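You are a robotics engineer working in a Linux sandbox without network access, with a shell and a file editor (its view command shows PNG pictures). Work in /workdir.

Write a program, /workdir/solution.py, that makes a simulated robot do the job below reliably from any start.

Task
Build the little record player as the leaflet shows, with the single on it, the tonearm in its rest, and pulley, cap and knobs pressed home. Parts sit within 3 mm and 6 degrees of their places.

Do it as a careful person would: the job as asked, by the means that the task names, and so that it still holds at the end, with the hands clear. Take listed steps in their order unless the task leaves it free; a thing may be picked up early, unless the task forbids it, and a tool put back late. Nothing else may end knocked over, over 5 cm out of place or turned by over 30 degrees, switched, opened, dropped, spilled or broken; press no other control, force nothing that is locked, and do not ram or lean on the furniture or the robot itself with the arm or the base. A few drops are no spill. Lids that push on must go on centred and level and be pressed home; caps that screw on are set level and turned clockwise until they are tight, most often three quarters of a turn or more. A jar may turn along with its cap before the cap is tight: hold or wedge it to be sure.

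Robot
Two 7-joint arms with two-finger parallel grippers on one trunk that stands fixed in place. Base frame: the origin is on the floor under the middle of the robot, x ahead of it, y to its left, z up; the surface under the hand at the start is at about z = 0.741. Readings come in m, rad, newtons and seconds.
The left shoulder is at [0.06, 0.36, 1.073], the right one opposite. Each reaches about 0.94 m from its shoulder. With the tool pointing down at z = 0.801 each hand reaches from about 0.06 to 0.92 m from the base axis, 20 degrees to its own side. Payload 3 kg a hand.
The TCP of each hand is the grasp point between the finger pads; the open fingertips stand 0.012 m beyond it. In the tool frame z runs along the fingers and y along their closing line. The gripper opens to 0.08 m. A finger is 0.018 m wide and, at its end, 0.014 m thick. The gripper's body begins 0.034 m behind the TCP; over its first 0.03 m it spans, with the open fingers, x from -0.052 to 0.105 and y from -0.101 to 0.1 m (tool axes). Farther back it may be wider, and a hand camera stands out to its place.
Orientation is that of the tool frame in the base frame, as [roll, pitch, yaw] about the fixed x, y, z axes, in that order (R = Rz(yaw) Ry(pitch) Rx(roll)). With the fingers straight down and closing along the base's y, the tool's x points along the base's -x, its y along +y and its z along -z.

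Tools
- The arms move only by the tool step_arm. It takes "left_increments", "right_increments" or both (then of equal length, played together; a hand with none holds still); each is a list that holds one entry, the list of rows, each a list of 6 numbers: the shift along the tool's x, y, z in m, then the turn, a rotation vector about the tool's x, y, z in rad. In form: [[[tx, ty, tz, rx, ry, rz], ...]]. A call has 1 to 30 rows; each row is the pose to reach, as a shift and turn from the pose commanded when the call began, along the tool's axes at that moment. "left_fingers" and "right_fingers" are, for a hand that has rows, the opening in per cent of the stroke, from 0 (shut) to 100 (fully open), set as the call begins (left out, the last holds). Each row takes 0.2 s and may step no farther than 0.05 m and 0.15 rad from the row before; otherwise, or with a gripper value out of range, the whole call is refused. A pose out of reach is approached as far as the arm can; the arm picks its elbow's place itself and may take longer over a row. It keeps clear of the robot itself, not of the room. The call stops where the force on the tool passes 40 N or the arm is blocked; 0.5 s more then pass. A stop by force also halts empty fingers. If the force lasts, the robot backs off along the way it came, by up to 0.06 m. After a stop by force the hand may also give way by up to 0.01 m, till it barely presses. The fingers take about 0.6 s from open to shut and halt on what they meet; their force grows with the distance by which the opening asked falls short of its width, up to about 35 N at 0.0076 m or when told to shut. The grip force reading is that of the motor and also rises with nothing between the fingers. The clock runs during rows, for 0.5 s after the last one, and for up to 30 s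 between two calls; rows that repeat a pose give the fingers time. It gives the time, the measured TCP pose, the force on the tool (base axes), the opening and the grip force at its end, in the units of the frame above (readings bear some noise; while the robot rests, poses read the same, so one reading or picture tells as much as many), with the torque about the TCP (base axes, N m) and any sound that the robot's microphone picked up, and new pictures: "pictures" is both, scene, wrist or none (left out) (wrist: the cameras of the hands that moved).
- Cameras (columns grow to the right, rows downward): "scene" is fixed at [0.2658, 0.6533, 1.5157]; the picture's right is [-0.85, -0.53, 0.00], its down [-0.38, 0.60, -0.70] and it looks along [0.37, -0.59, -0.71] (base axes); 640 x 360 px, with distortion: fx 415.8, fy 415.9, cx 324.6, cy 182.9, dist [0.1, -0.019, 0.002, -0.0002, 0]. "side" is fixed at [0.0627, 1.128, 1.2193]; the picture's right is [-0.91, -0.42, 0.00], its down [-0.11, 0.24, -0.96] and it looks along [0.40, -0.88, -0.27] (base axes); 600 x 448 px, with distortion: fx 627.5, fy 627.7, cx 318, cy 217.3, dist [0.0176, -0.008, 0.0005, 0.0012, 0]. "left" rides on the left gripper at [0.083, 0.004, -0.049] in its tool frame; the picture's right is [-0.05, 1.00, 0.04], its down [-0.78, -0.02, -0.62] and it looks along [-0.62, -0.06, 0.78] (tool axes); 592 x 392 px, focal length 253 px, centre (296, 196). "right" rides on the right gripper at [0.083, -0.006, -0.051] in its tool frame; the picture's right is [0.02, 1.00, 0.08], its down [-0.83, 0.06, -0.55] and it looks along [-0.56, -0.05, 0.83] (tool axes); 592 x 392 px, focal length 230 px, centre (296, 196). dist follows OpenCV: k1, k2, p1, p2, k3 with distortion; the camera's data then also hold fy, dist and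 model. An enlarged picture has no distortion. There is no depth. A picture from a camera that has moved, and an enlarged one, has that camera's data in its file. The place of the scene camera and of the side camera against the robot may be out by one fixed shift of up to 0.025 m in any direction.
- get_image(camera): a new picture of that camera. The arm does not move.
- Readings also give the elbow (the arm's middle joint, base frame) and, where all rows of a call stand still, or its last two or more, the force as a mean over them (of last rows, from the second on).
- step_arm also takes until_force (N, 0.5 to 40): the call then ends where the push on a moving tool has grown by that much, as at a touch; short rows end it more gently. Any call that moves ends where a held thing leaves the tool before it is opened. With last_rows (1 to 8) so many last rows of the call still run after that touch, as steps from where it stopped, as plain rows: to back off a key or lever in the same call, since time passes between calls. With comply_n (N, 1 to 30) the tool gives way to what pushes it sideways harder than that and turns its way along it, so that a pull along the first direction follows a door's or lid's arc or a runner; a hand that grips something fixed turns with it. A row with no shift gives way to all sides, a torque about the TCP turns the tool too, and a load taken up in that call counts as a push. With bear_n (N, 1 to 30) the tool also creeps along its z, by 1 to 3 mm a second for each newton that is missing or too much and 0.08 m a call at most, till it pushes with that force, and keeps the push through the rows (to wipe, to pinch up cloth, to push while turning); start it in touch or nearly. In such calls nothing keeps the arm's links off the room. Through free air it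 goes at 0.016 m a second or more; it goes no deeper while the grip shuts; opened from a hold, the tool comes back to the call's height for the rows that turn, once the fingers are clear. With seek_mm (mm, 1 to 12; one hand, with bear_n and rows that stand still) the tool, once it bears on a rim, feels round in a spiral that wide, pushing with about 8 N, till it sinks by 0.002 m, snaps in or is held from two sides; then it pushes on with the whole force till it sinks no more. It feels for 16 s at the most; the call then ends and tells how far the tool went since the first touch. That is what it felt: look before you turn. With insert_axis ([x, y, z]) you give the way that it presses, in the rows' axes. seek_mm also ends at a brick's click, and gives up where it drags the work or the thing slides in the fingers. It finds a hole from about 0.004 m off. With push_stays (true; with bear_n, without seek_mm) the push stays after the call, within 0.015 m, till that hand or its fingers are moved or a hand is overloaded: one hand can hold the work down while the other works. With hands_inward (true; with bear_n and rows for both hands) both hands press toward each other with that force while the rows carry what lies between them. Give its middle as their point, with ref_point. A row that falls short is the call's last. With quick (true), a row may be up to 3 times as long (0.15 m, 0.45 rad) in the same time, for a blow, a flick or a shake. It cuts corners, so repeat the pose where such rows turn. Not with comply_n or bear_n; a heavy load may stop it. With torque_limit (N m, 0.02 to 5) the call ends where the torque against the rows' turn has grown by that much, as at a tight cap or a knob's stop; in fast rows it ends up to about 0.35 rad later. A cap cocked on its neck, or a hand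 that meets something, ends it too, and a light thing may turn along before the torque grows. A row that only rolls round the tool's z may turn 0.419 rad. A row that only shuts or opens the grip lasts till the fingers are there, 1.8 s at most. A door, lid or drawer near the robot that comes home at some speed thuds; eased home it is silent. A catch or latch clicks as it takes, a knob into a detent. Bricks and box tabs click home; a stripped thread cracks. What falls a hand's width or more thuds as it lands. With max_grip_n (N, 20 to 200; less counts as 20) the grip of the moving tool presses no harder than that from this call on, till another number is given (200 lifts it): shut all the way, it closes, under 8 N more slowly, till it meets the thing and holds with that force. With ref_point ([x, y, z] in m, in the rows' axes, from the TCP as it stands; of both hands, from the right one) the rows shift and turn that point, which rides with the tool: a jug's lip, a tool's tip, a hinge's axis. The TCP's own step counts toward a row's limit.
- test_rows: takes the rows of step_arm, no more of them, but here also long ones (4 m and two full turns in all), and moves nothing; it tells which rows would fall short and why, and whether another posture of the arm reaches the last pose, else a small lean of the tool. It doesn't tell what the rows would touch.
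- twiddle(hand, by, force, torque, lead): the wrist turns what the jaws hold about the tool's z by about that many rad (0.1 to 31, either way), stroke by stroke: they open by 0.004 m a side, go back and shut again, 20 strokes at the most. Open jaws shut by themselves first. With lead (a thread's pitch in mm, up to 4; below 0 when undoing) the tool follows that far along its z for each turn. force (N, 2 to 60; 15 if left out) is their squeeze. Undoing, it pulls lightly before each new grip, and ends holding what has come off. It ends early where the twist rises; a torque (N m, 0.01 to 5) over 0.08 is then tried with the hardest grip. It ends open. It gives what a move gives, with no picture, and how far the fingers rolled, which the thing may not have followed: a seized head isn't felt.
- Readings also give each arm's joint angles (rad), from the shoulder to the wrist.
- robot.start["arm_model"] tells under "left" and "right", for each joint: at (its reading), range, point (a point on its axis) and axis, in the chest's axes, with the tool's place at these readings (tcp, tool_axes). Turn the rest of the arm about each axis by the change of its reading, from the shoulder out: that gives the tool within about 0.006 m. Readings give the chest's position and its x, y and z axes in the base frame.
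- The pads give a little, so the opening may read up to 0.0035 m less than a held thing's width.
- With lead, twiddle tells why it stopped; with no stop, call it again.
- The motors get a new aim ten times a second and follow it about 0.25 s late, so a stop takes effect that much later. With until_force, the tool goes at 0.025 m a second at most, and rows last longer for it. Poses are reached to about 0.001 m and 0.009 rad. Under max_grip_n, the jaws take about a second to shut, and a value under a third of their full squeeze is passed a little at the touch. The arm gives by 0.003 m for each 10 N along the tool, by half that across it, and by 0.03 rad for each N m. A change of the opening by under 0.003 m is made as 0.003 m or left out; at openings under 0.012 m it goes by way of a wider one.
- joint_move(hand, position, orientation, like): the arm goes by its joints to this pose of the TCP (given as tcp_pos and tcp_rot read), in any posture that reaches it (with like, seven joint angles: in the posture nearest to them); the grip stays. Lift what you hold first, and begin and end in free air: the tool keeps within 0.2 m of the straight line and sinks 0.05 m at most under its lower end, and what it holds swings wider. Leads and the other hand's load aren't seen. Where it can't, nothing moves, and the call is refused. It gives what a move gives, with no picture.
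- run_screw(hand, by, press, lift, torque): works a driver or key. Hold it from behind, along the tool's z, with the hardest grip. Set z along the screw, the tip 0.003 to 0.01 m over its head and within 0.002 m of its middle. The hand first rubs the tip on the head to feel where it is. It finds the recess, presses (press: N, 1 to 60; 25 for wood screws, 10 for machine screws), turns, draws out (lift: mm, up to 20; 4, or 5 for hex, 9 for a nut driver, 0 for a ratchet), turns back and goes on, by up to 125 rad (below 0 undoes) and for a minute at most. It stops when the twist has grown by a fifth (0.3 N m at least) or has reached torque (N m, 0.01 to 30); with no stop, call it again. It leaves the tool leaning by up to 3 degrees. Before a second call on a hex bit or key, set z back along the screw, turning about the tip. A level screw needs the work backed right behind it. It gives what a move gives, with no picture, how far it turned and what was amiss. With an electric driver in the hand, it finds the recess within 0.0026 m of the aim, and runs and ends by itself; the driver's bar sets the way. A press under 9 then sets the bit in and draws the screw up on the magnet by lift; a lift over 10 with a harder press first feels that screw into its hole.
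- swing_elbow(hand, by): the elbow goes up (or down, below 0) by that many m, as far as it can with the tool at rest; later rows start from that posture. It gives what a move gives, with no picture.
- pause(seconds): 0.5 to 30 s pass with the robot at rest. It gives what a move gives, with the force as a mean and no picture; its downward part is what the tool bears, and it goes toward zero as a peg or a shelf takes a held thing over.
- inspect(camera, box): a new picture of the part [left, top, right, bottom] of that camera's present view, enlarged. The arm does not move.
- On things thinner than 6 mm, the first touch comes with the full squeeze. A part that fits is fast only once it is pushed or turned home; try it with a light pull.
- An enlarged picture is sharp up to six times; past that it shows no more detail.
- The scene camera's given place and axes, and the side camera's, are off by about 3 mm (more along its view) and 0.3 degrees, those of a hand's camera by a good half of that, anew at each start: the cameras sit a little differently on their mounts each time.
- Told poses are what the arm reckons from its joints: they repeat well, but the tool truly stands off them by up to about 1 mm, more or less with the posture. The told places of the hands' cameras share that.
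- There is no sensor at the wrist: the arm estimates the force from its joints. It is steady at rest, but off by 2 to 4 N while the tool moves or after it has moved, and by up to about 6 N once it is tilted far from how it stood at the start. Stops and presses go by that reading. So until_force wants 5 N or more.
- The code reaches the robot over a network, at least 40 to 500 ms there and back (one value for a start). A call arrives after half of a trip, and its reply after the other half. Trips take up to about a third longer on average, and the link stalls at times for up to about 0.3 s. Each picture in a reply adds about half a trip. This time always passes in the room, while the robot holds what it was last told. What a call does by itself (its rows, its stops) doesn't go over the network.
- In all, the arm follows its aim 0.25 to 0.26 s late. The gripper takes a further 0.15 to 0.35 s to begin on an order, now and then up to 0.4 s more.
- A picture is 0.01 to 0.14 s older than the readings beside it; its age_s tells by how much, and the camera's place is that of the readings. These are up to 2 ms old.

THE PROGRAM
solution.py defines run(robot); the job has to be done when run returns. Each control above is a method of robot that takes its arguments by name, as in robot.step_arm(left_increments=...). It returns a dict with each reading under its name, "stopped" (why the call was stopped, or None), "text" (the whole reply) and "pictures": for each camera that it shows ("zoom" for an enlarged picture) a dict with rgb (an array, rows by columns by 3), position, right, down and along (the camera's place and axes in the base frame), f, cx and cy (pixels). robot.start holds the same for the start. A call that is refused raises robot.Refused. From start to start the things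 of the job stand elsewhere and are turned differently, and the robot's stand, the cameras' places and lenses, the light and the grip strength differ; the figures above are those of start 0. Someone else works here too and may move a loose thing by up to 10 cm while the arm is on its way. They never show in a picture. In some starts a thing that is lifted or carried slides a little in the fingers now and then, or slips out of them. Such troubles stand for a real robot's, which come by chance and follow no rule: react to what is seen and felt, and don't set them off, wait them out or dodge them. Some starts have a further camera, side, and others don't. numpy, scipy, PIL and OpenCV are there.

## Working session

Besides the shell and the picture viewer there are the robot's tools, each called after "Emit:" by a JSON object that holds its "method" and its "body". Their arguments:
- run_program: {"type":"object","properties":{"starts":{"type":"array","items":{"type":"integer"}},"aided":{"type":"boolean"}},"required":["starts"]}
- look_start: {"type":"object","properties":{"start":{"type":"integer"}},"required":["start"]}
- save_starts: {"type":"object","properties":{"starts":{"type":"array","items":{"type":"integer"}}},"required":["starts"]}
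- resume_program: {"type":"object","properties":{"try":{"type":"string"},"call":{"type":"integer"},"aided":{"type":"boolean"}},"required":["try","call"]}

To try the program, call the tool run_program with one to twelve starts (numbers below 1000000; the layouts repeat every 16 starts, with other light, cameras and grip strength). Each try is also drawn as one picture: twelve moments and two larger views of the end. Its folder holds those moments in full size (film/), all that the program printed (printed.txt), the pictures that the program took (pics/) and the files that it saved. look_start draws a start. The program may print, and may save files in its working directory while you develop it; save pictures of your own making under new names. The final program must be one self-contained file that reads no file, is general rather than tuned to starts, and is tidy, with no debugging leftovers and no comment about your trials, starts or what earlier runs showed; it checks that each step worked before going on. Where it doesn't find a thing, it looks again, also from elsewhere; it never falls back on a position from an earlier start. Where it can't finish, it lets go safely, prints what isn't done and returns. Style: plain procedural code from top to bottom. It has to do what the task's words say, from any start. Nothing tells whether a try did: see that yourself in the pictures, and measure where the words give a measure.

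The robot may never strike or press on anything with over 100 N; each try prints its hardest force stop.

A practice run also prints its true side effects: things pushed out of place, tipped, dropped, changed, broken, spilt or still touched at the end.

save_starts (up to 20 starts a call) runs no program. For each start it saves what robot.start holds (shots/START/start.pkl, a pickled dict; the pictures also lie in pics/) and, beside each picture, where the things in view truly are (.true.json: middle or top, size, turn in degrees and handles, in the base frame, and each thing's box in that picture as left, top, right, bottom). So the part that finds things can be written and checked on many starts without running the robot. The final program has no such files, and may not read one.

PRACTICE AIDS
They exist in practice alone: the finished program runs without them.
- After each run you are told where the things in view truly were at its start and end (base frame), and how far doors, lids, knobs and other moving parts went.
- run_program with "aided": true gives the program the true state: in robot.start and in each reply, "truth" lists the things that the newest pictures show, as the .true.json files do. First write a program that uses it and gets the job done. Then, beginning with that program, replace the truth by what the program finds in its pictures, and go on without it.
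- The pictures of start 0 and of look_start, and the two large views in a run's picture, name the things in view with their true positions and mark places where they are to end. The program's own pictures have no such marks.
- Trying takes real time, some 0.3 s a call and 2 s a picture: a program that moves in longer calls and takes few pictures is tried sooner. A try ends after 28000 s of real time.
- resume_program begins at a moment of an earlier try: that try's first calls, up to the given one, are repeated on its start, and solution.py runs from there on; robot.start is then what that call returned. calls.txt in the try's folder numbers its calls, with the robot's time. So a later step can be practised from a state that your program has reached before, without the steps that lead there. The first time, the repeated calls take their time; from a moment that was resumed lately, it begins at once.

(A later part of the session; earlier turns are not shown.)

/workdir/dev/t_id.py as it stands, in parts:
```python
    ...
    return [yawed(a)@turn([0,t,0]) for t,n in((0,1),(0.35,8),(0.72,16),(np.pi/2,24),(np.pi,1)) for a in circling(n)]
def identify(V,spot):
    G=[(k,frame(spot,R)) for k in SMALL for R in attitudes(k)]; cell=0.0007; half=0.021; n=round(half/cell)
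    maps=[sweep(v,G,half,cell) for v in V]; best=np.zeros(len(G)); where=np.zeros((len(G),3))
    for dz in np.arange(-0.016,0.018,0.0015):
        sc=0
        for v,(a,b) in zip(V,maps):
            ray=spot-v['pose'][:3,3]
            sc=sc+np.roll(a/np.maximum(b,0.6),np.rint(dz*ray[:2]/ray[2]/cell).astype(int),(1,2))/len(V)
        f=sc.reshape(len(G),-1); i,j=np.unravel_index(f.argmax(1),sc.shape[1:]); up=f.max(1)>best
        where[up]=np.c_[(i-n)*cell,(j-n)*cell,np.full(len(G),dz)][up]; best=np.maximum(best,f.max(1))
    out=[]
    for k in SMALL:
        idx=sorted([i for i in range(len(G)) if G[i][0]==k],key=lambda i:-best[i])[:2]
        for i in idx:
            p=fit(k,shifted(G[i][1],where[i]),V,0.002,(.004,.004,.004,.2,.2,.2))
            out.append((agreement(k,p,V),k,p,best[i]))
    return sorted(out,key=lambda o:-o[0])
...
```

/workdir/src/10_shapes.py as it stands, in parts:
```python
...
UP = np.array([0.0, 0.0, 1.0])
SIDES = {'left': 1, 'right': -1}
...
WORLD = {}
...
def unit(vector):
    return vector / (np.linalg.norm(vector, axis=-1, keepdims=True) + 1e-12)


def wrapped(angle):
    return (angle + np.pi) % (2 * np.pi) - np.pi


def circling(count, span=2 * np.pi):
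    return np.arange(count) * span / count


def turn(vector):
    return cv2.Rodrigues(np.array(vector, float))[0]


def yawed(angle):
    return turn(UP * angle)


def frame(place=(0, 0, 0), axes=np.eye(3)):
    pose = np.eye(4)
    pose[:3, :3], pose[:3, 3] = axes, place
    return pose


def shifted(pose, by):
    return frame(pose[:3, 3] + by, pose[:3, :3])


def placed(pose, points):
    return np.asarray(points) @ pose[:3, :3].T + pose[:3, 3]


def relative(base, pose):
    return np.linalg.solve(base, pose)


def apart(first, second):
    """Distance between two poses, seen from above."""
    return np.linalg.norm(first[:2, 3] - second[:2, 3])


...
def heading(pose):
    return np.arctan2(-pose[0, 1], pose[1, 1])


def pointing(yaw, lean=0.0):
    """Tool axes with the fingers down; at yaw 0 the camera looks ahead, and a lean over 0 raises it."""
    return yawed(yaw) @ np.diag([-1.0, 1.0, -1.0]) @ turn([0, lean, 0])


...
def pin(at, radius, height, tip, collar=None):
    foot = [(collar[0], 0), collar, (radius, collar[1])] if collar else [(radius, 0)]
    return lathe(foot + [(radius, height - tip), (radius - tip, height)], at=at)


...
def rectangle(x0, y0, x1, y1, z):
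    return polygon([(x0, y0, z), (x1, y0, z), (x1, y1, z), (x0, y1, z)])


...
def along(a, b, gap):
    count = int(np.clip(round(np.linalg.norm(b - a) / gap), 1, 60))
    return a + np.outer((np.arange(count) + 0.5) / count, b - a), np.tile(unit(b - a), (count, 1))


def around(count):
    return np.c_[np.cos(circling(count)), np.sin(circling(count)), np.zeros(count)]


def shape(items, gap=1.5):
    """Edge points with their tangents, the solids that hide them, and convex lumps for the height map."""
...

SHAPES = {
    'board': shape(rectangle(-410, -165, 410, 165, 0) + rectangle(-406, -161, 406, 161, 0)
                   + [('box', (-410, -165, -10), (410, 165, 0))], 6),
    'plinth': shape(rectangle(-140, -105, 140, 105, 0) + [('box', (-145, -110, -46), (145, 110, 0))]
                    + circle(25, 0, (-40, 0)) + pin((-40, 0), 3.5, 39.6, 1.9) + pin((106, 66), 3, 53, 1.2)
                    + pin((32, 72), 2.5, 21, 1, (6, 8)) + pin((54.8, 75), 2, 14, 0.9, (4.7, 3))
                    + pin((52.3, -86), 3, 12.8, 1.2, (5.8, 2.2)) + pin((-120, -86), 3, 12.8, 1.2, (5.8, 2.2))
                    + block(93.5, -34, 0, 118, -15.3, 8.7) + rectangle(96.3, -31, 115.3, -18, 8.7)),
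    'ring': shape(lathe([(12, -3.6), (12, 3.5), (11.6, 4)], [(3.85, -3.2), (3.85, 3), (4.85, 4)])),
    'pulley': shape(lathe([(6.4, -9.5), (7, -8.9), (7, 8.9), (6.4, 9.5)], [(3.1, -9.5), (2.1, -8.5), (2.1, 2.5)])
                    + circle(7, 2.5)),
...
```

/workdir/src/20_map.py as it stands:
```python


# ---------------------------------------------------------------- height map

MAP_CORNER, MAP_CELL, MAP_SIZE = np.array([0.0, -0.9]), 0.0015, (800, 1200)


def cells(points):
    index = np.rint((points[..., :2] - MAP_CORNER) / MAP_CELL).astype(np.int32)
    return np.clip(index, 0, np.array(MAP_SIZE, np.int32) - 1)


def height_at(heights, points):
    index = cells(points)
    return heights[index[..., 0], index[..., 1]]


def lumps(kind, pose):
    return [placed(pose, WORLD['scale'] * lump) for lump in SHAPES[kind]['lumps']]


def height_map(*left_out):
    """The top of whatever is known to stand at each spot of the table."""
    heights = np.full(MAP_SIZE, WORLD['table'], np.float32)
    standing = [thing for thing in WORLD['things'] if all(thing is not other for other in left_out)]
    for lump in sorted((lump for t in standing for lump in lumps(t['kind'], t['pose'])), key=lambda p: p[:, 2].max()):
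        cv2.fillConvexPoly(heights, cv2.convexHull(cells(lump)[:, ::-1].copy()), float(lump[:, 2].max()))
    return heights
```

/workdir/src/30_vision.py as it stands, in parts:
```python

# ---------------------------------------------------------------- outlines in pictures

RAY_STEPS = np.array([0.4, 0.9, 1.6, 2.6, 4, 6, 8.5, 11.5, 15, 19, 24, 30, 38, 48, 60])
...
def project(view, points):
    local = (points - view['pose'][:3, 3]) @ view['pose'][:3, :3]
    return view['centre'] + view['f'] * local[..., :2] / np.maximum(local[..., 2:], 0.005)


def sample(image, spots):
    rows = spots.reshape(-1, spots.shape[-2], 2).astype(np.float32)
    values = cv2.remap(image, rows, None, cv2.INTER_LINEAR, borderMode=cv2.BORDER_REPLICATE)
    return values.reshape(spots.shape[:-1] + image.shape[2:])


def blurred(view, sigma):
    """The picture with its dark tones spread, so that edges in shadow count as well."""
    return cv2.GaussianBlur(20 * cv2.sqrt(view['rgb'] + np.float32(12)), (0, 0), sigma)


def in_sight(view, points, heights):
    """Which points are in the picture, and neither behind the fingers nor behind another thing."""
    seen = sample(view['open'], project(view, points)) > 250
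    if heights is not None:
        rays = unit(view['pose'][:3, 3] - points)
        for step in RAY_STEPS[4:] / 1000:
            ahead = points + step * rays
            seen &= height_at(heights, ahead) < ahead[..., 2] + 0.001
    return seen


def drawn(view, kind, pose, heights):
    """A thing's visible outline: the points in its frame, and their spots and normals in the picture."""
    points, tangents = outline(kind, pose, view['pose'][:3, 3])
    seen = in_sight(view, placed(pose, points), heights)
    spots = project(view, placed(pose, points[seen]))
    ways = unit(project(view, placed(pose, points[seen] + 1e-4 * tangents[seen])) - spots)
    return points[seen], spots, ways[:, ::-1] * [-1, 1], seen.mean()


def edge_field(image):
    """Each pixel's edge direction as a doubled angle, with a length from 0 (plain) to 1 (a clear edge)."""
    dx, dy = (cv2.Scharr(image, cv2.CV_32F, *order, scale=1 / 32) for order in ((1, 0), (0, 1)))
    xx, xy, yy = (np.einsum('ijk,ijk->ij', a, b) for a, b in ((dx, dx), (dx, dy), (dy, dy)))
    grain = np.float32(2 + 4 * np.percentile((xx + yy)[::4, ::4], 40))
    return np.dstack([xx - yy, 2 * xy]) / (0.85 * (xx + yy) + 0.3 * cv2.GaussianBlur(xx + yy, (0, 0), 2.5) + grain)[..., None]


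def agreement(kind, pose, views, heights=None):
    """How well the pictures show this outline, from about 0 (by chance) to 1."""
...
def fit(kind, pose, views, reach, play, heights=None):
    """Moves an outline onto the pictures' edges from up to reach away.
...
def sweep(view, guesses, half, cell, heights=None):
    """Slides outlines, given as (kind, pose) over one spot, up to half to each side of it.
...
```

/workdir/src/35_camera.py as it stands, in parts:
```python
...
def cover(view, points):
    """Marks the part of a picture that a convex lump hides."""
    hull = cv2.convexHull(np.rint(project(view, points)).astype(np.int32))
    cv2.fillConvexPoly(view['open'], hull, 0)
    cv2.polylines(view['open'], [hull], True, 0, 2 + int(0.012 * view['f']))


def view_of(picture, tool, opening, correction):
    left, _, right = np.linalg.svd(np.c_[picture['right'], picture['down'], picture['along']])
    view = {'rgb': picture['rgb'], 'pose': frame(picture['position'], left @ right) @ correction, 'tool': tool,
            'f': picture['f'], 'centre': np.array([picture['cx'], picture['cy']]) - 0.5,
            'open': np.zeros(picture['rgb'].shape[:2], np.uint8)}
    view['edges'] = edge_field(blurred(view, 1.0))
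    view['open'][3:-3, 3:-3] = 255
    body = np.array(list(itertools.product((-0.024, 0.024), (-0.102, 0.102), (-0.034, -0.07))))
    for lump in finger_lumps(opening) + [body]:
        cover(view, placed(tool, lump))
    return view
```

View /workdir/view/m.png

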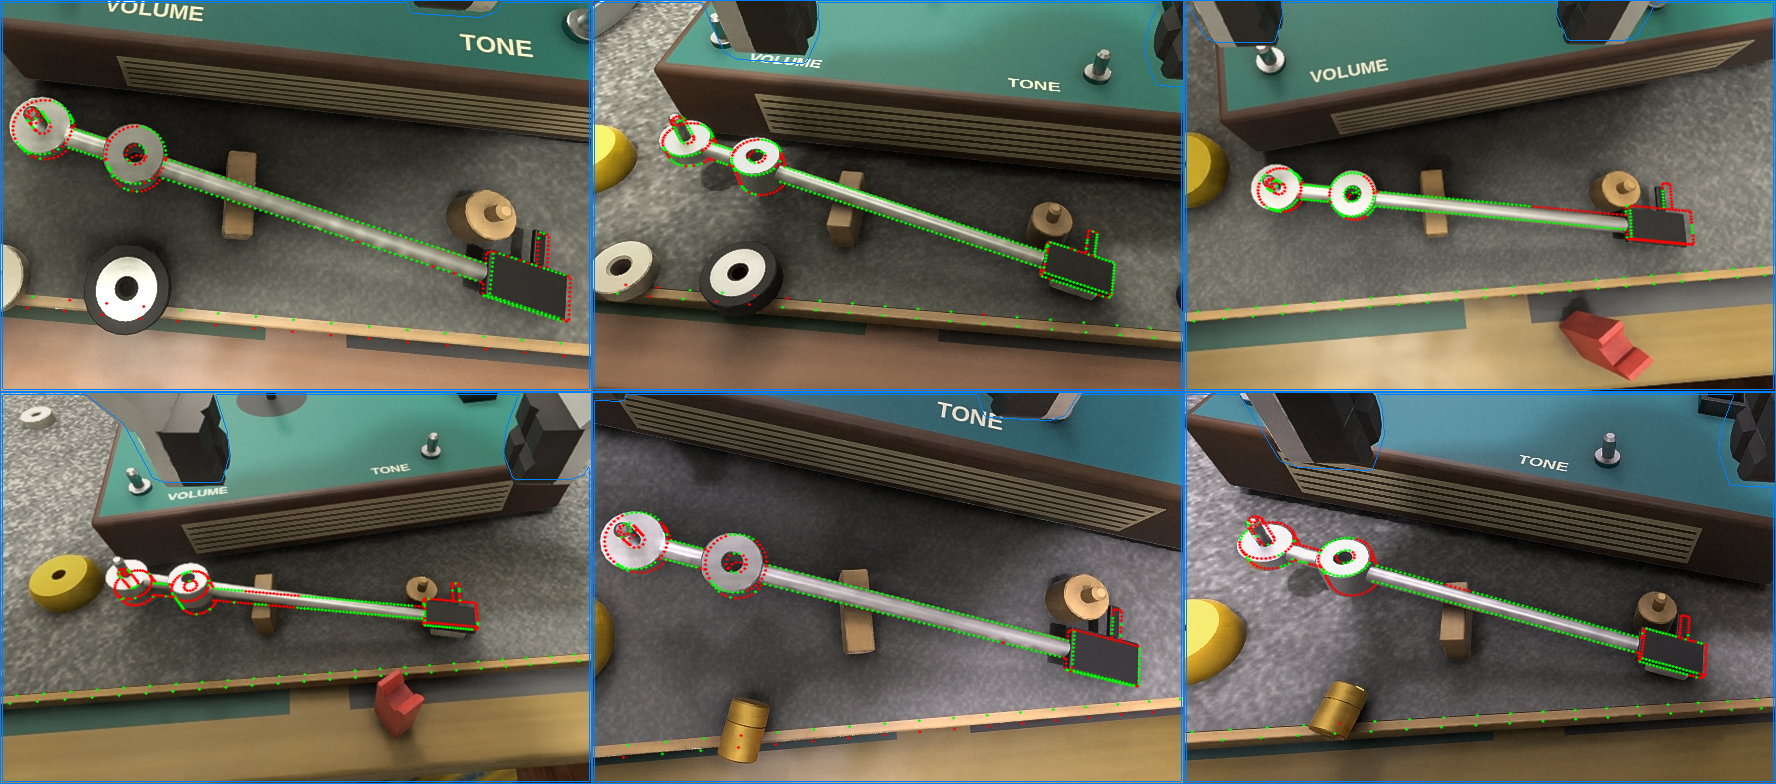

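```bash
cd /workdir; python - <<'E'
s=open('src/10_shapes.py').read()
s=s.replace("""                   + [('box', (-410, -165, -10), (410, 165, 0))], 6),
""","""                   + [('box', (-410, -165, -10), (410, 165, 0)), ('box', (-61, -134, 0), (-53, -106, 17))]
                   + pin((35, -120), 2.5, 21, 0.5, (9.5, 13)) + pin((290, 55), 18, 42, 2, (30, 35)), 6),
""")
s=s.replace("""rectangle(96.3, -31, 115.3, -18, 8.7)),
""","""rectangle(96.3, -31, 115.3, -18, 8.7)
                    + [('box', (-480, 140 + 20 * k, -46), (200, 360, 27 * k - 35)) for k in range(11)]),
""")
s=s.replace("SHAPES = {","# The board carries the stands of the tonearm and the single. The steps behind the plinth keep hands off the leaflet.\nSHAPES = {")
s+='''
# Per part: width between the fingers, low and high end of the band to grip, its foot, and the top of what it goes on.
SIZES = {
    'ring': (24, -4, 4, -4, 39.6), 'pulley': (14, -9.5, 9.5, -9.5, 14), 'idler': (30, -5, 5, -5, 21),
    'platter': (31.4, -1.5, 8, -8, 39.6), 'adaptor': (37.4, -6.5, 2.5, -6.5, 39.6), 'single': (0, -1, 1, -1, 39.6),
    'rest': (12, -20, 13, -20, 8.7), 'pillar': (22, -15, 15, -15, 53), 'tonearm': (19.5, -6.8, 6.8, -6.8, 53),
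    'cap': (16, -8, 5, -8, 53), 'weight': (18, -7, 7, -7, 52), 'knob': (22, -8, 7, -8, 12.8),
}

# The leaflet's order, with each part's middle in the plinth's frame.
STEPS = [('ring', (-40, 0, 4)), ('pulley', (54.8, 75, 12.5)), ('idler', (32, 72, 13)), ('platter', (-40, 0, 16)),
         ('adaptor', (-40, 0, 30.5)), ('single', (-40, 0, 25)), ('rest', (105.8, -24.6, 20)), ('pillar', (106, 66, 15)),
         ('tonearm', (106, 66, 37)), ('cap', (106, 66, 52)), ('weight', (106, 99, 47.2)),
         ('knob', (-120, -86, 10.2)), ('knob', (52.3, -86, 10.2))]
PRESSED = ('pulley', 'cap', 'knob')
EITHER_WAY_UP = ('ring', 'pillar', 'weight')

# Small parts' colours against the grey felt: ranges of log brightness, log red to green and log green to blue.
COLOURS = {
    'ring': [(0.1, 1.5), (-0.2, 0.2), (-0.15, 0.2)], 'pulley': [(-0.3, 1.0), (-0.05, 0.45), (0.3, 1.3)],
    'idler': [(-1.5, 0.1), (-0.2, 0.2), (-0.2, 0.2)], 'adaptor': [(0.1, 1.3), (-0.05, 0.5), (0.45, 2.0)],
    'rest': [(-0.6, 0.7), (0.6, 2.0), (-0.3, 1.2)], 'pillar': [(-2.0, -0.25), (-0.2, 0.25), (-0.2, 0.3)],
    'cap': [(-0.6, 0.7), (-0.4, 0.25), (-0.2, 0.2)], 'weight': [(-0.3, 1.2), (-0.05, 0.5), (0.15, 1.5)],
    'knob': [(0.0, 1.3), (-0.1, 0.3), (0.1, 0.9)],
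}
'''
open('src/10_shapes.py','w').write(s)

s=open('src/20_map.py').read()
s+='''

def widened(heights, margin):
    size = 2 * round(margin / MAP_CELL) + 1
    return cv2.dilate(heights, cv2.getStructuringElement(cv2.MORPH_ELLIPSE, (size, size)))


def sunk(heights, points):
    """How far the deepest of these points lies under the map; below 0 they are all clear of it."""
    return (height_at(heights, points) - points[..., 2]).max()


def the(kind):
    return next(thing for thing in WORLD['things'] if thing['kind'] == kind)


def extent(thing):
    return placed(thing['pose'], WORLD['scale'] * SHAPES[thing['kind']]['points'])
'''
open('src/20_map.py','w').write(s)
E
rm src/35_camera.py
cat > src/40_arms.py <<'E'


# ---------------------------------------------------------------- arms

def lattice(xs, ys, zs):
    return np.array(list(itertools.product(xs, ys, zs)), float)


# Sections of a finger in the tool's frame (mm): z, half width, and inner and outer face from the pad's face.
FINGER = np.array([(-35, 10.5, 10, 26), (-24, 10.5, 10, 26), (-7.5, 9, 8, 14.5), (-6.5, 9, 0, 14.5), (8, 9, 0, 14.5),
                   (12, 6, 0, 14.5)])

# The rest of the hand, a little enlarged: its body, the box behind it, the camera and the wrist.
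HAND = np.vstack([lattice(range(-21, 22, 7), range(-105, 106, 7), [-31]), lattice([-33, 33], range(-105, 106, 7), [-50]),
                  lattice(range(-55, -26, 7), range(-21, 22, 7), [-40]), lattice([78, 85, 92], range(-35, 36, 7), [-41]),
                  lattice([108], range(-35, 36, 7), [-62]), 130 * around(36) - 165 * UP,
                  150 * around(36) - 205 * UP]) / 1000


def finger_points(width, levels, across):
    sections = np.stack([np.interp(levels, FINGER[:, 0], column) for column in FINGER.T], 1)
    one = np.vstack([lattice(np.linspace(-half, half, across), 500 * width + np.linspace(inner, outer, across), [z])
                     for z, half, inner, outer in sections]) / 1000
    return one, one * [1, -1, 1]


def hand_points(width):
    return np.vstack([*finger_points(width, [12, 10, 8, 3, -2, -7, -12, -18, -24], 4), HAND])


def tool(hand):
    now = WORLD['now']
    return frame(now[f'{hand}_tcp_pos'], Rotation.from_euler('xyz', now[f'{hand}_tcp_rot']).as_matrix())


def opening(hand):
    return WORLD['now'][f'{hand}_gripper_width']


def difference(start, end):
    """The shift and turn from one pose to another, along the first one's axes."""
    change = relative(start, end)
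    return np.r_[change[:3, 3], Rotation.from_matrix(change[:3, :3]).as_rotvec()]


def near(first, second, shift, angle):
    change = difference(first, second)
    return np.linalg.norm(change[:3]) < shift and np.linalg.norm(change[3:]) < angle


def blend(start, end, share):
    change = share * difference(start, end)
    return start @ frame(change[:3], turn(change[3:]))


def bearing(hand, place):
    return np.arctan2(*(place - WORLD['shoulder'][hand])[1::-1])


def spare_reach(hand, pose):
    """How far a tool pose is from the ends of the arm's stretch and of the wrist's bend and roll."""
    arm = pose[:3, 3] - 0.207 * pose[:3, 2] - WORLD['shoulder'][hand]
    x, y, _ = arm @ pose[:3, :3]
    wrist = arm - 0.088 * pose[:3, :3] @ unit(np.array([x, y, 0]))
    span, outward = np.linalg.norm(wrist), unit(wrist * [1, 1, 0])
    forearm = np.arccos(np.clip((span ** 2 + 0.0476) / (0.786 * span), -1, 1)) + 0.21 - np.arcsin(wrist[2] / span)
    bend = np.arctan2(-pose[2, 2], pose[:3, 2] @ outward) - forearm
    sideways = abs(np.cross(outward, pose[:3, 2])[2])
    roll = abs(wrapped(np.arctan2(-y, -x) + SIDES[hand] * np.pi / 4)) + np.arctan2(sideways, 0.6 + max(bend, 0))
    return min(0.719 - span, span - 0.22, 0.1 * (2.8 - roll), 0.1 * (bend + 0.45))


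def strain(hand, *poses):
    """A cost that is 0 well within reach and prohibitive beyond it, or where this hand has fallen short before."""
    spare = min(spare_reach(hand, pose) for pose in poses)
    missed = any(who == hand and apart(pose, miss) < 0.04 and near(pose, miss, 0.08, 0.3)
                 for who, miss in WORLD['misses'] for pose in poses)
    return 100 * (spare < 0.003 or missed) + 40 * max(0.04 - spare, 0)


def follow(robot, paths, step=0.04, width=None, **options):
    """Takes hands along paths of equally many poses; tells whether they got to the end unhindered."""
    rows = {hand: [tool(hand)] for hand in paths}
    for poses in zip(*paths.values()):
        changes = np.array([difference(row[-1], pose) for row, pose in zip(rows.values(), poses)])
        count = 1 + int((np.linalg.norm(changes.reshape(-1, 2, 3), axis=2) / [step, 0.125]).max())
        for row, pose in zip(rows.values(), poses):
            row += [blend(row[-1], pose, (k + 1) / count) for k in range(count)]
    for first in range(1, min(map(len, rows.values())), 24):
        part = {hand: row[first:first + 24] for hand, row in rows.items()}
        for hand, poses in part.items():
            options[f'{hand}_increments'] = [[difference(tool(hand), pose).round(6).tolist() for pose in poses]]
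            if width is not None:
                options[f'{hand}_fingers'] = float(min(width / 0.0008, 100))
        WORLD['now'] = robot.step_arm(**options)
        dev_reply(paths)  #D
        if WORLD['now']['stopped'] or not all(near(tool(hand), part[hand][-1], 0.008, 0.022) for hand in paths):
            return False
    return True


def set_fingers(robot, hand, width):
    follow(robot, {hand: [tool(hand)] * 2}, width=width, max_grip_n=30)


def parked(hand):
    place = WORLD['shoulder'][hand] + yawed(0.5 * SIDES[hand]) @ [0.42, 0, 0.02]
    return frame(place, pointing(0.5 * SIDES[hand]))


def route(hand, goal):
    """A way round the shoulder, as low as the things on the table allow, that keeps the wrist within its roll."""
    start, shoulder, held = tool(hand), WORLD['shoulder'][hand], WORLD['held']
    ends, leans = [], []
    for pose in (start, goal):
        middle = bearing(hand, pose[:3, 3]) - SIDES[hand] * np.pi / 4
        yaw = middle + wrapped(heading(pose) - middle)
        ends.append((np.linalg.norm(pose[:2, 3] - shoulder[:2]), bearing(hand, pose[:3, 3]), pose[2, 3], yaw))
        leans.append(frame(axes=yawed(-yaw) @ pose[:3, :3]))
    count = 4 + 3 * int(max(apart(start, goal) / 0.03, abs(ends[1][3] - ends[0][3]) / 0.11))
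    poses = [frame(shoulder + yawed(angle) @ [out, 0, z - shoulder[2]], yawed(yaw)) @ blend(*leans, k / (count - 1))
             for k, (out, angle, z, yaw) in enumerate(np.linspace(*ends, count))]
    points = [hand_points(opening(hand))] + (lumps(held['kind'], held['grip']) if held else [])
    heights = widened(height_map(held), 0.015)
    lifts = np.array([max(sunk(heights, placed(pose, np.vstack(points))) + 0.014, 0) for pose in poses])
    ramps = 0.012 * np.maximum(np.abs(np.subtract.outer(range(count), range(count))) - 3, 0)
    return [shifted(pose, UP * lift) for pose, lift in zip(poses, (lifts - ramps).max(1))][::3] + [goal]


def travel(robot, hand, goal, alone=True):
    """Takes a hand to a pose in free air, with the other one out of its way; tells whether it got there."""
    for other in SIDES:
        if alone and other != hand and not near(tool(other), parked(other), 0.05, 3.2):
            follow(robot, {other: route(other, parked(other))})
    if follow(robot, {hand: route(hand, goal)}) and near(tool(hand), goal, 0.003, 0.022):
        return True
    log('MISS', hand, 'goal', goal, 'at', tool(hand), 'spare', spare_reach(hand, goal), WORLD['now'][hand + '_joint angles'])  #D
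    WORLD['misses'].append((hand, goal))
    return False
E
cat > src/50_camera.py <<'E'


# ---------------------------------------------------------------- hand cameras

def cover(view, points):
    """Marks the part of a picture that a convex lump hides."""
    hull = cv2.convexHull(np.rint(project(view, points)).astype(np.int32))
    cv2.fillConvexPoly(view['open'], hull, 0)
    cv2.polylines(view['open'], [hull], True, 0, 2 + int(0.012 * view['f']))


def camera_pose(picture):
    left, _, right = np.linalg.svd(np.c_[picture['right'], picture['down'], picture['along']])
    return frame(picture['position'], left @ right)


def view_of(picture, pose, width, correction):
    view = {'rgb': picture['rgb'], 'pose': camera_pose(picture) @ correction, 'f': picture['f'],
            'centre': np.array([picture['cx'], picture['cy']]) - 0.5, 'open': np.zeros(picture['rgb'].shape[:2], np.uint8)}
    view['edges'] = edge_field(blurred(view, 1.0))
    view['open'][3:-3, 3:-3] = 255
    cover(view, placed(pose, lattice((-0.024, 0.024), (-0.102, 0.102), (-0.034, -0.07))))
    for levels in (FINGER[:2, 0], FINGER[1:3, 0], FINGER[2:, 0]):
        for lump in finger_points(width, levels, 2):
            cover(view, placed(pose, lump))
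    return view


def snap(robot, hand, points):
    """A picture from a hand's camera, enlarged as far as it still shows these points."""
    camera = WORLD['camera'][hand]
    size = camera['size']
    spots = np.clip(project({**camera, 'pose': tool(hand) @ camera['mount']}, points), 0, size)
    half = size / 2 * np.clip(((np.ptp(spots, axis=0) + 12) / size).max(), 1 / 6, 1)
    middle = np.clip((spots.min(0) + spots.max(0)) / 2, half, size - half)
    box = np.rint([middle - half, middle + half]).astype(int).ravel().tolist()
    picture = robot.inspect(camera=hand, box=box)['pictures']['zoom']
    return {**view_of(picture, tool(hand), opening(hand), camera['correction']), 'hand': hand}


def eye_at(hand, place, axes):
    """The tool pose that puts the hand's camera at this place."""
    return frame(place - axes @ WORLD['camera'][hand]['mount'][:3, 3], axes)


def look_at(robot, points, height, attempt=0, thing=None):
    """Two pictures of these points from side by side; later attempts come from other directions."""
    centre, heights = (points.min(0) + points.max(0)) / 2, height_map(thing)
    solid, body = widened(height_map(), 0.015), hand_points(0.08)
    options = []
    for hand, swing, back in itertools.product(SIDES, wrapped(circling(8)), (0.3, 0.0, 0.6)):
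        eyes = [centre + yawed(swing) @ [-back * height, side * 0.065, height] for side in (-1, 1)]
        poses = [eye_at(hand, eye, pointing(swing, 0.42 - np.arctan(back))) for eye in eyes]
        cost = (3 * np.mean([hidden(eye, points, heights) for eye in eyes]) + 0.5 * abs(back - 0.3)
                + (0.1 + 0.3 * min(attempt, 1)) * abs(wrapped(swing - 2.0 * attempt)) + 0.5 * apart(poses[0], tool(hand))
                - SIDES[hand] * centre[1] + 50 * any(sunk(solid, placed(pose, body)) > -0.02 for pose in poses))
        options.append((cost, hand, sorted(poses, key=lambda pose: apart(pose, tool(hand)))))
    views = []
    for _ in range(3):
        _, hand, poses = min(options, key=lambda option: option[0] + strain(option[1], *option[2]))
        views = []
        for pose in poses:
            arrived = travel(robot, hand, pose)
            if opening(hand) < 0.075:
                set_fingers(robot, hand, 0.08)
            views.append(snap(robot, hand, points))
            if not arrived and not near(tool(hand), pose, 0.03, 0.2):
                break
        else:
            break
    return views


def colour_misfit(kind, pose, views, heights):
    """How far a small part's colour lies outside what its kind may have."""
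    points = placed(pose, WORLD['scale'] * np.vstack([SHAPES[kind]['points'] * share for share in (0.6, 0.8, 0.9)]))
    tones = np.vstack([(sample(view['rgb'], project(view, points))[in_sight(view, points, heights)] + 1.0)
                       / WORLD['camera'][view['hand']]['grey'] for view in views])
    if kind not in COLOURS or len(tones) < 10:
        return 0.0
    red, green, blue = np.log(np.median(tones, 0))
    colour = np.array([max(red, green, blue), red - green, green - blue])
    return np.abs(colour - np.clip(colour, *np.transpose(COLOURS[kind]))) @ [0.3, 0.6, 0.6]
E
python - <<'E'
s=open('/workdir/src/30_vision.py').read()
a=s.index("def in_sight"); b=s.index("def drawn")
s=s[:a]+'''def hidden(eye, points, heights):
    rays, blocked = unit(eye - points), False
    for step in RAY_STEPS[4:] / 1000:
        ahead = points + step * rays
        blocked = blocked | (height_at(heights, ahead) > ahead[..., 2] + 0.001)
    return blocked


def in_sight(view, points, heights):
    """Which points are in the picture, and neither behind the fingers nor behind a thing of the height map."""
    seen = sample(view['open'], project(view, points)) > 250
    return seen if heights is None else seen & ~hidden(view['pose'][:3, 3], points, heights)


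'''+s[b:]
open('/workdir/src/30_vision.py','w').write(s)
E
cat > src/60_find.py <<'E'


# ---------------------------------------------------------------- finding things

def patch(centre, x, y):
    """The corners of a level rectangle with these half sides."""
    return centre + lattice((-x, x), (-y, y), [0])


def scan(kind, views, centre, yaws, half, cell, heights=None):
    """The best match for a large, level thing within half of centre, as (score, pose)."""
    guesses = [(kind, frame(centre, yawed(yaw))) for yaw in yaws]
    scores, shares = sum(sweep(view, guesses, half, cell, heights) for view in views)
    scores /= np.maximum(shares, 0.6 * len(views))
    which, *shift = np.unravel_index(scores.argmax(), scores.shape)
    return scores.max(), shifted(guesses[which][1], np.r_[np.array(shift) - round(half / cell), 0] * cell)


def calibrate(robot, hand):
    """Sees the plinth from many sides, which gives its pose, the kit's scale and the error of the camera's mount."""
    plinth, marks = the('plinth'), lattice((-110, 110), (-80, 80), [0])
    centre, sightings = plinth['pose'][:3, 3], []
    for swing, lean in ((0, 0.35), (0, -0.3), (1.2, -0.25), (1.2, 0.3), (-1.2, -0.25), (-2.4, 0.3), (-2.4, 0.75)):
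        axes = pointing(bearing(hand, centre) + SIDES[hand] * swing, lean)
        goal = eye_at(hand, centre - 0.3 * axes @ unit(np.array([-0.42, 0, 1])), axes)
        if strain(hand, goal) > 50 or not travel(robot, hand, goal):
            continue
        view = snap(robot, hand, placed(plinth['pose'], patch(0, 0.16, 0.125)))
        _, pose = scan('plinth', [view], plinth['pose'][:3, 3], [heading(plinth['pose'])], 0.12, 0.003)
        pose = fit('plinth', pose, [view], 0.008, (0.02, 0.02, 0.02, 0.01, 0.01, 0.05))
        log('calib', hand, swing, lean, pose, agreement('plinth', pose, [view]))  #D
        if agreement('plinth', pose, [view]) > 0.35:
            sightings.append((view, project(view, placed(pose, WORLD['scale'] * marks))))
    if len(sightings) < 3:
        return False

    def unpacked(x):
        return (plinth['pose'] @ frame(x[:3], yawed(x[3])), WORLD['scale'] * (1 + x[4]), frame(x[5:8], turn(x[8:])))

    def errors(x):
        pose, scale, correction = unpacked(x)
        misses = [(project({**view, 'pose': view['pose'] @ correction}, placed(pose, scale * marks)) - spots) / view['f']
                  for view, spots in sightings]
        return np.r_[np.ravel(misses) / 0.001, x[5:8] / 0.0015, x[8:] / 0.003]

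    result = least_squares(errors, np.zeros(11), x_scale=0.001, loss='soft_l1')
    log('calibrated', hand, (result.x[5:] * 1000).round(1), 'worst', np.abs(result.fun).max(), *unpacked(result.x)[:1], unpacked(result.x)[1] * 1000)  #D
    if np.abs(result.fun).max() > 8:
        return False
    plinth['pose'], WORLD['scale'], WORLD['camera'][hand]['correction'] = unpacked(result.x)
    return True


def sight_plinth(robot, centre):
    """The plinth's rough pose from high over a spot, or None."""
    for attempt, shift in enumerate((0, 0.2, -0.2, 0)):
        spot = centre + [0, shift, 0]
        views = look_at(robot, patch(spot, 0.25, 0.4), 0.42, attempt)
        _, pose = scan('plinth', views[:1], spot, circling(120), 0.35, 0.005)
        pose = fit('plinth', pose, views[:1], 0.012, (0.02, 0.02, 0.03, 0, 0, 0.1))
        log('plinth', pose, agreement('plinth', pose, views[:1]))  #D
        if agreement('plinth', pose, views[:1]) > 0.3:
            return pose
    return None


def find_bench(robot):
    """Finds the plinth and the board under it, and calibrates both cameras on them."""
    for hand in SIDES:
        for attempt in range(3):
            if attempt or not WORLD['things']:
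                pose = sight_plinth(robot, np.array([0.6, 0, WORLD['table'] + 0.055]))
                if pose is None:
                    return False
                WORLD['things'] = [{'kind': 'plinth', 'pose': pose}]
            set_fingers(robot, hand, 0.08)
            if calibrate(robot, hand):
                break
        else:
            return False
    plinth = the('plinth')['pose']
    centre = plinth[:3, 3] - 46 * WORLD['scale'] * UP
    WORLD['table'] = centre[2] - 10 * WORLD['scale']
    heights, views = height_map(), []
    for hand, side in SIDES.items():
        travel(robot, hand, eye_at(hand, centre + [-0.14, 0.15 * side, 0.45], pointing(0, 0.2)))
        views.append(snap(robot, hand, patch(centre, 0.3, 0.55)))
    _, pose = scan('board', views, centre, heading(plinth) + np.arange(-0.7, 0.7, 0.015), 0.2, 0.005, heights)
    pose = fit('board', pose, views, 0.008, (0.02, 0.02, 0, 0, 0, 0.05), heights)
    log('board', pose, agreement('board', pose, views, heights))  #D
    WORLD['things'].append({'kind': 'board', 'pose': pose})
    felt = placed(pose, lattice(np.linspace(-0.35, 0.35, 60), np.linspace(-0.13, 0.13, 20), [0]))
    for view in views:
        tones = sample(view['rgb'], project(view, felt))[in_sight(view, felt, heights)]
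        WORLD['camera'][view['hand']]['grey'] = np.median(tones, 0) + 1
    return agreement('board', pose, views, heights) > 0.25


def blob_contrast(view, grid, cell):
    """How far the colour at each spot differs from all that lies round it, at any of the small parts' sizes."""
    image = sample(blurred(view, 1.0), project(view, grid)) @ np.float32([[0.58, 2, 1.1], [0.58, -2, 1.1], [0.58, 0, -2.2]])
    best = 0
    for radius in np.array([0.0065, 0.01, 0.015, 0.022]) / cell:
        soft = cv2.GaussianBlur(image, (0, 0), 0.22 * radius)
        way = unit(soft - cv2.GaussianBlur(image, (0, 0), 0.8 * radius))
        ring = [np.roll(soft, shift, (0, 1)) for shift in np.rint(radius * around(12)[:, :2]).astype(int)]
        best = np.maximum(best, np.min([((soft - other) * way).sum(2) for other in ring], 0))
    return best


def blobs(views, centre):
    """Spots round centre where a small part may lie, as (score, pose)."""
    cell, heights = 0.0015, height_map()
    grid = centre + np.dstack(np.meshgrid(np.arange(-0.17, 0.17, cell), np.arange(-0.24, 0.24, cell), [0.0], indexing='ij'))
    grid[..., 2] = cv2.morphologyEx(height_at(heights, grid), cv2.MORPH_OPEN, np.ones((31, 31), np.uint8)) + 0.012
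    total, count = 0, 0
    for view in views:
        seen = in_sight(view, grid, heights)
        contrast = cv2.dilate(blob_contrast(view, grid, cell) * seen, np.ones((7, 7), np.uint8))
        total, count = total + np.log1p(contrast / 10) * seen, count + seen
    scores = cv2.GaussianBlur(total / (count + 0.2), (0, 0), 2)
    peaks = np.argwhere((scores == cv2.dilate(scores, np.ones((19, 19), np.uint8))) & (scores > 1.0))
    return [(scores[i, j], frame(grid[i, j])) for i, j in peaks if grid[i, j, 2] < WORLD['table'] + 0.1]


def attitudes(kind, pose):
    """The ways a small part can lie, or those close to a large part's rough pose."""
    if kind == 'rest':
        return [yawed(a) @ turn(tip) for tip in ((0, 0, 0), (np.pi / 2, 0, 0), (0, np.pi / 2, 0)) for a in circling(24)]
    if kind in COLOURS:
        return [yawed(a) @ turn([0, tip, 0]) for tip, count in ((0, 1), (0.35, 8), (0.72, 16), (np.pi / 2, 24), (np.pi, 1))
                for a in circling(count)]
    if kind == 'tonearm':
        return [yawed(heading(pose) + a) @ turn([tip, 0, 0]) for a in (-0.04, -0.02, 0, 0.02, 0.04)
                for tip in (-0.1, -0.05, 0, 0.05, 0.1, 0.15)]
    return [turn(tip) @ yawed(heading(pose)) for tip in [0 * UP, *(0.1 * around(6)), *(0.22 * around(10))]]


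def identify(views, spot, kinds, heights):
    """Which of these kinds lies at a spot and how, as (score, kind, pose)."""
    guesses = [(kind, frame(spot[:3, 3], axes)) for kind in kinds for axes in attitudes(kind, spot)]
    cell = 0.0007 if kinds[0] in COLOURS else 0.0012
    maps = [sweep(view, guesses, 30 * cell, cell, heights) for view in views]
    maps = [scores / np.maximum(shares, 0.6) for scores, shares in maps]
    best, shifts = np.full(len(guesses), -np.inf), np.zeros((len(guesses), 3))
    for rise in np.arange(-0.016, 0.018, 0.002):
        rays = [spot[:3, 3] - view['pose'][:3, 3] for view in views]
        scores = sum(np.roll(one, np.rint(rise * ray[:2] / ray[2] / cell).astype(int), (1, 2))
                     for one, ray in zip(maps, rays)).reshape(len(guesses), -1)
        better = scores.max(1) > best
        shifts[better, :2] = (np.c_[np.unravel_index(scores[better].argmax(1), (61, 61))] - 30) * cell
        shifts[better, 2], best[better] = rise, scores[better].max(1)
    results = []
    for kind in kinds:
        for k in [k for k in np.argsort(-best) if guesses[k][0] == kind][:2]:
            pose = fit(kind, shifted(guesses[k][1], shifts[k]), views, 3 * cell, (0.004,) * 3 + (0.2,) * 3, heights)
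            results.append(judged(kind, pose, views, heights))
    _, kind, pose = max(results, key=lambda result: result[0])
    if kind in COLOURS:
        pose = fit(kind, upended(pose), views, 0.0015, (0.002,) * 3 + (0.1,) * 3, heights)
        results.append(judged(kind, pose, views, heights))
    results.sort(key=lambda result: -result[0])  #D
    log('identify', results[0][2], *['%s%.2f' % (r[1][:4], r[0]) for r in results[:5]], dev_error(*results[0][1:]))  #D
    dev_draw('id', views, [results[0][1:]], heights)  #D
    return max(results, key=lambda result: result[0])


def upended(pose):
    return pose @ frame(axes=turn([np.pi, 0, 0]))


def judged(kind, pose, views, heights):
    score = agreement(kind, pose, views, heights) - colour_misfit(kind, pose, views, heights)
    return score, kind, upended(pose) if kind in EITHER_WAY_UP and pose[2, 2] < 0 else pose


def examine(robot, spot, kinds, attempt=0, thing=None):
    """Looks closely at a spot; returns the thing that lies there, if it is of one of these kinds."""
    points = spot[:3, 3] + 0.028 * around(12) if kinds[0] in COLOURS else extent({'kind': kinds[0], 'pose': spot})
    views = look_at(robot, points, 0.17 if kinds[0] in COLOURS else 0.21, attempt, thing)
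    score, kind, pose = identify(views, spot, kinds, height_map(thing, the('board')))
    return {'kind': kind, 'pose': pose} if score > 0.42 else None


def claimed(pose):
    """Whether a spot is on a pin, a stand or a small feature of something that is known already."""
    return any(np.ptp(lump[:, :2], axis=0).max() < 0.045 and np.linalg.norm(lump.mean(0)[:2] - pose[:2, 3]) < 0.014
               for thing in WORLD['things'] for lump in lumps(thing['kind'], thing['pose']))


def missing():
    kinds = [kind for kind, _ in STEPS]
    for thing in WORLD['things']:
        if thing['kind'] in kinds:
            kinds.remove(thing['kind'])
    return kinds


def search(robot, centres, attempt):
    """Looks over the table round these spots, then closely at whatever may be a missing part."""
    surveys = [(look_at(robot, patch(centre, 0.14, 0.21), 0.34, attempt), centre) for centre in centres]
    for kind, height, yaws in (('platter', 8, circling(20, 2 * np.pi / 3)), ('single', 30, [0]), ('tonearm', 19, circling(144))):
        if kind in missing():
            heights = height_map(the('board'))
            leads = [scan(kind, views, centre + height * WORLD['scale'] * UP, yaws, 0.22, 0.0025, heights)
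                     for views, centre in surveys]
            log('leads', kind, np.round([lead[0] for lead in leads], 2))  #D
            for score, spot in sorted(leads, key=lambda lead: -lead[0])[:3]:
                found = score > 0.2 and kind in missing() and examine(robot, spot, [kind], attempt)
                if found:
                    WORLD['things'].append(found)
    tried, blanks = [], 0
    for score, spot in sorted((lead for survey in surveys for lead in blobs(*survey)), key=lambda lead: -lead[0]):
        if blanks > 3 + 2 * attempt or not set(missing()) & set(COLOURS):
            break
        if claimed(spot) or any(apart(spot, other) < 0.014 for other in tried):
            continue
        log('blob', score, spot)  #D
        tried.append(spot)
        found = examine(robot, spot, list(COLOURS), attempt)
        if found and found['kind'] in missing() and not claimed(found['pose']):
            WORLD['things'].append(found)
        else:
            blanks += 1


def search_table(robot, attempt):
    spots = [(-0.36, -0.14), (-0.36, 0.08), (0, 0.08), (0, -0.14), (0.36, -0.14), (0.36, 0.08)]
    search(robot, placed(the('board')['pose'], (1 + 0.15 * attempt) * np.c_[spots, np.zeros(6)]), attempt)


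def forget(thing):
    WORLD['things'] = [other for other in WORLD['things'] if other is not thing]


def locate(robot, thing):
    """Measures a part anew, searching for it if it is no longer where it was; tells whether it was found."""
    kind, last = thing['kind'], thing['pose']
    for attempt in range(2):
        found = examine(robot, last, [kind], attempt, thing)
        if found:
            thing['pose'] = found['pose']
            return True
    forget(thing)
    for attempt in range(4):
        known = len(WORLD['things'])
        if attempt:
            search_table(robot, attempt - 1)
        else:
            search(robot, [np.r_[last[:2, 3], the('board')['pose'][2, 3]]], 0)
        for found in WORLD['things'][known:]:
            if found['kind'] == kind:
                forget(found)
                thing['pose'] = found['pose']
                WORLD['things'].append(thing)
                return True
    return False


def move_plinth(pose):
    """Notes a new pose of the plinth; what is mounted on it goes along."""
    change = pose @ np.linalg.inv(the('plinth')['pose'])
    for thing in WORLD['things']:
        if thing['kind'] == 'plinth' or thing.get('mounted'):
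            thing['pose'] = change @ thing['pose']
E
```

```text
(no output)
```

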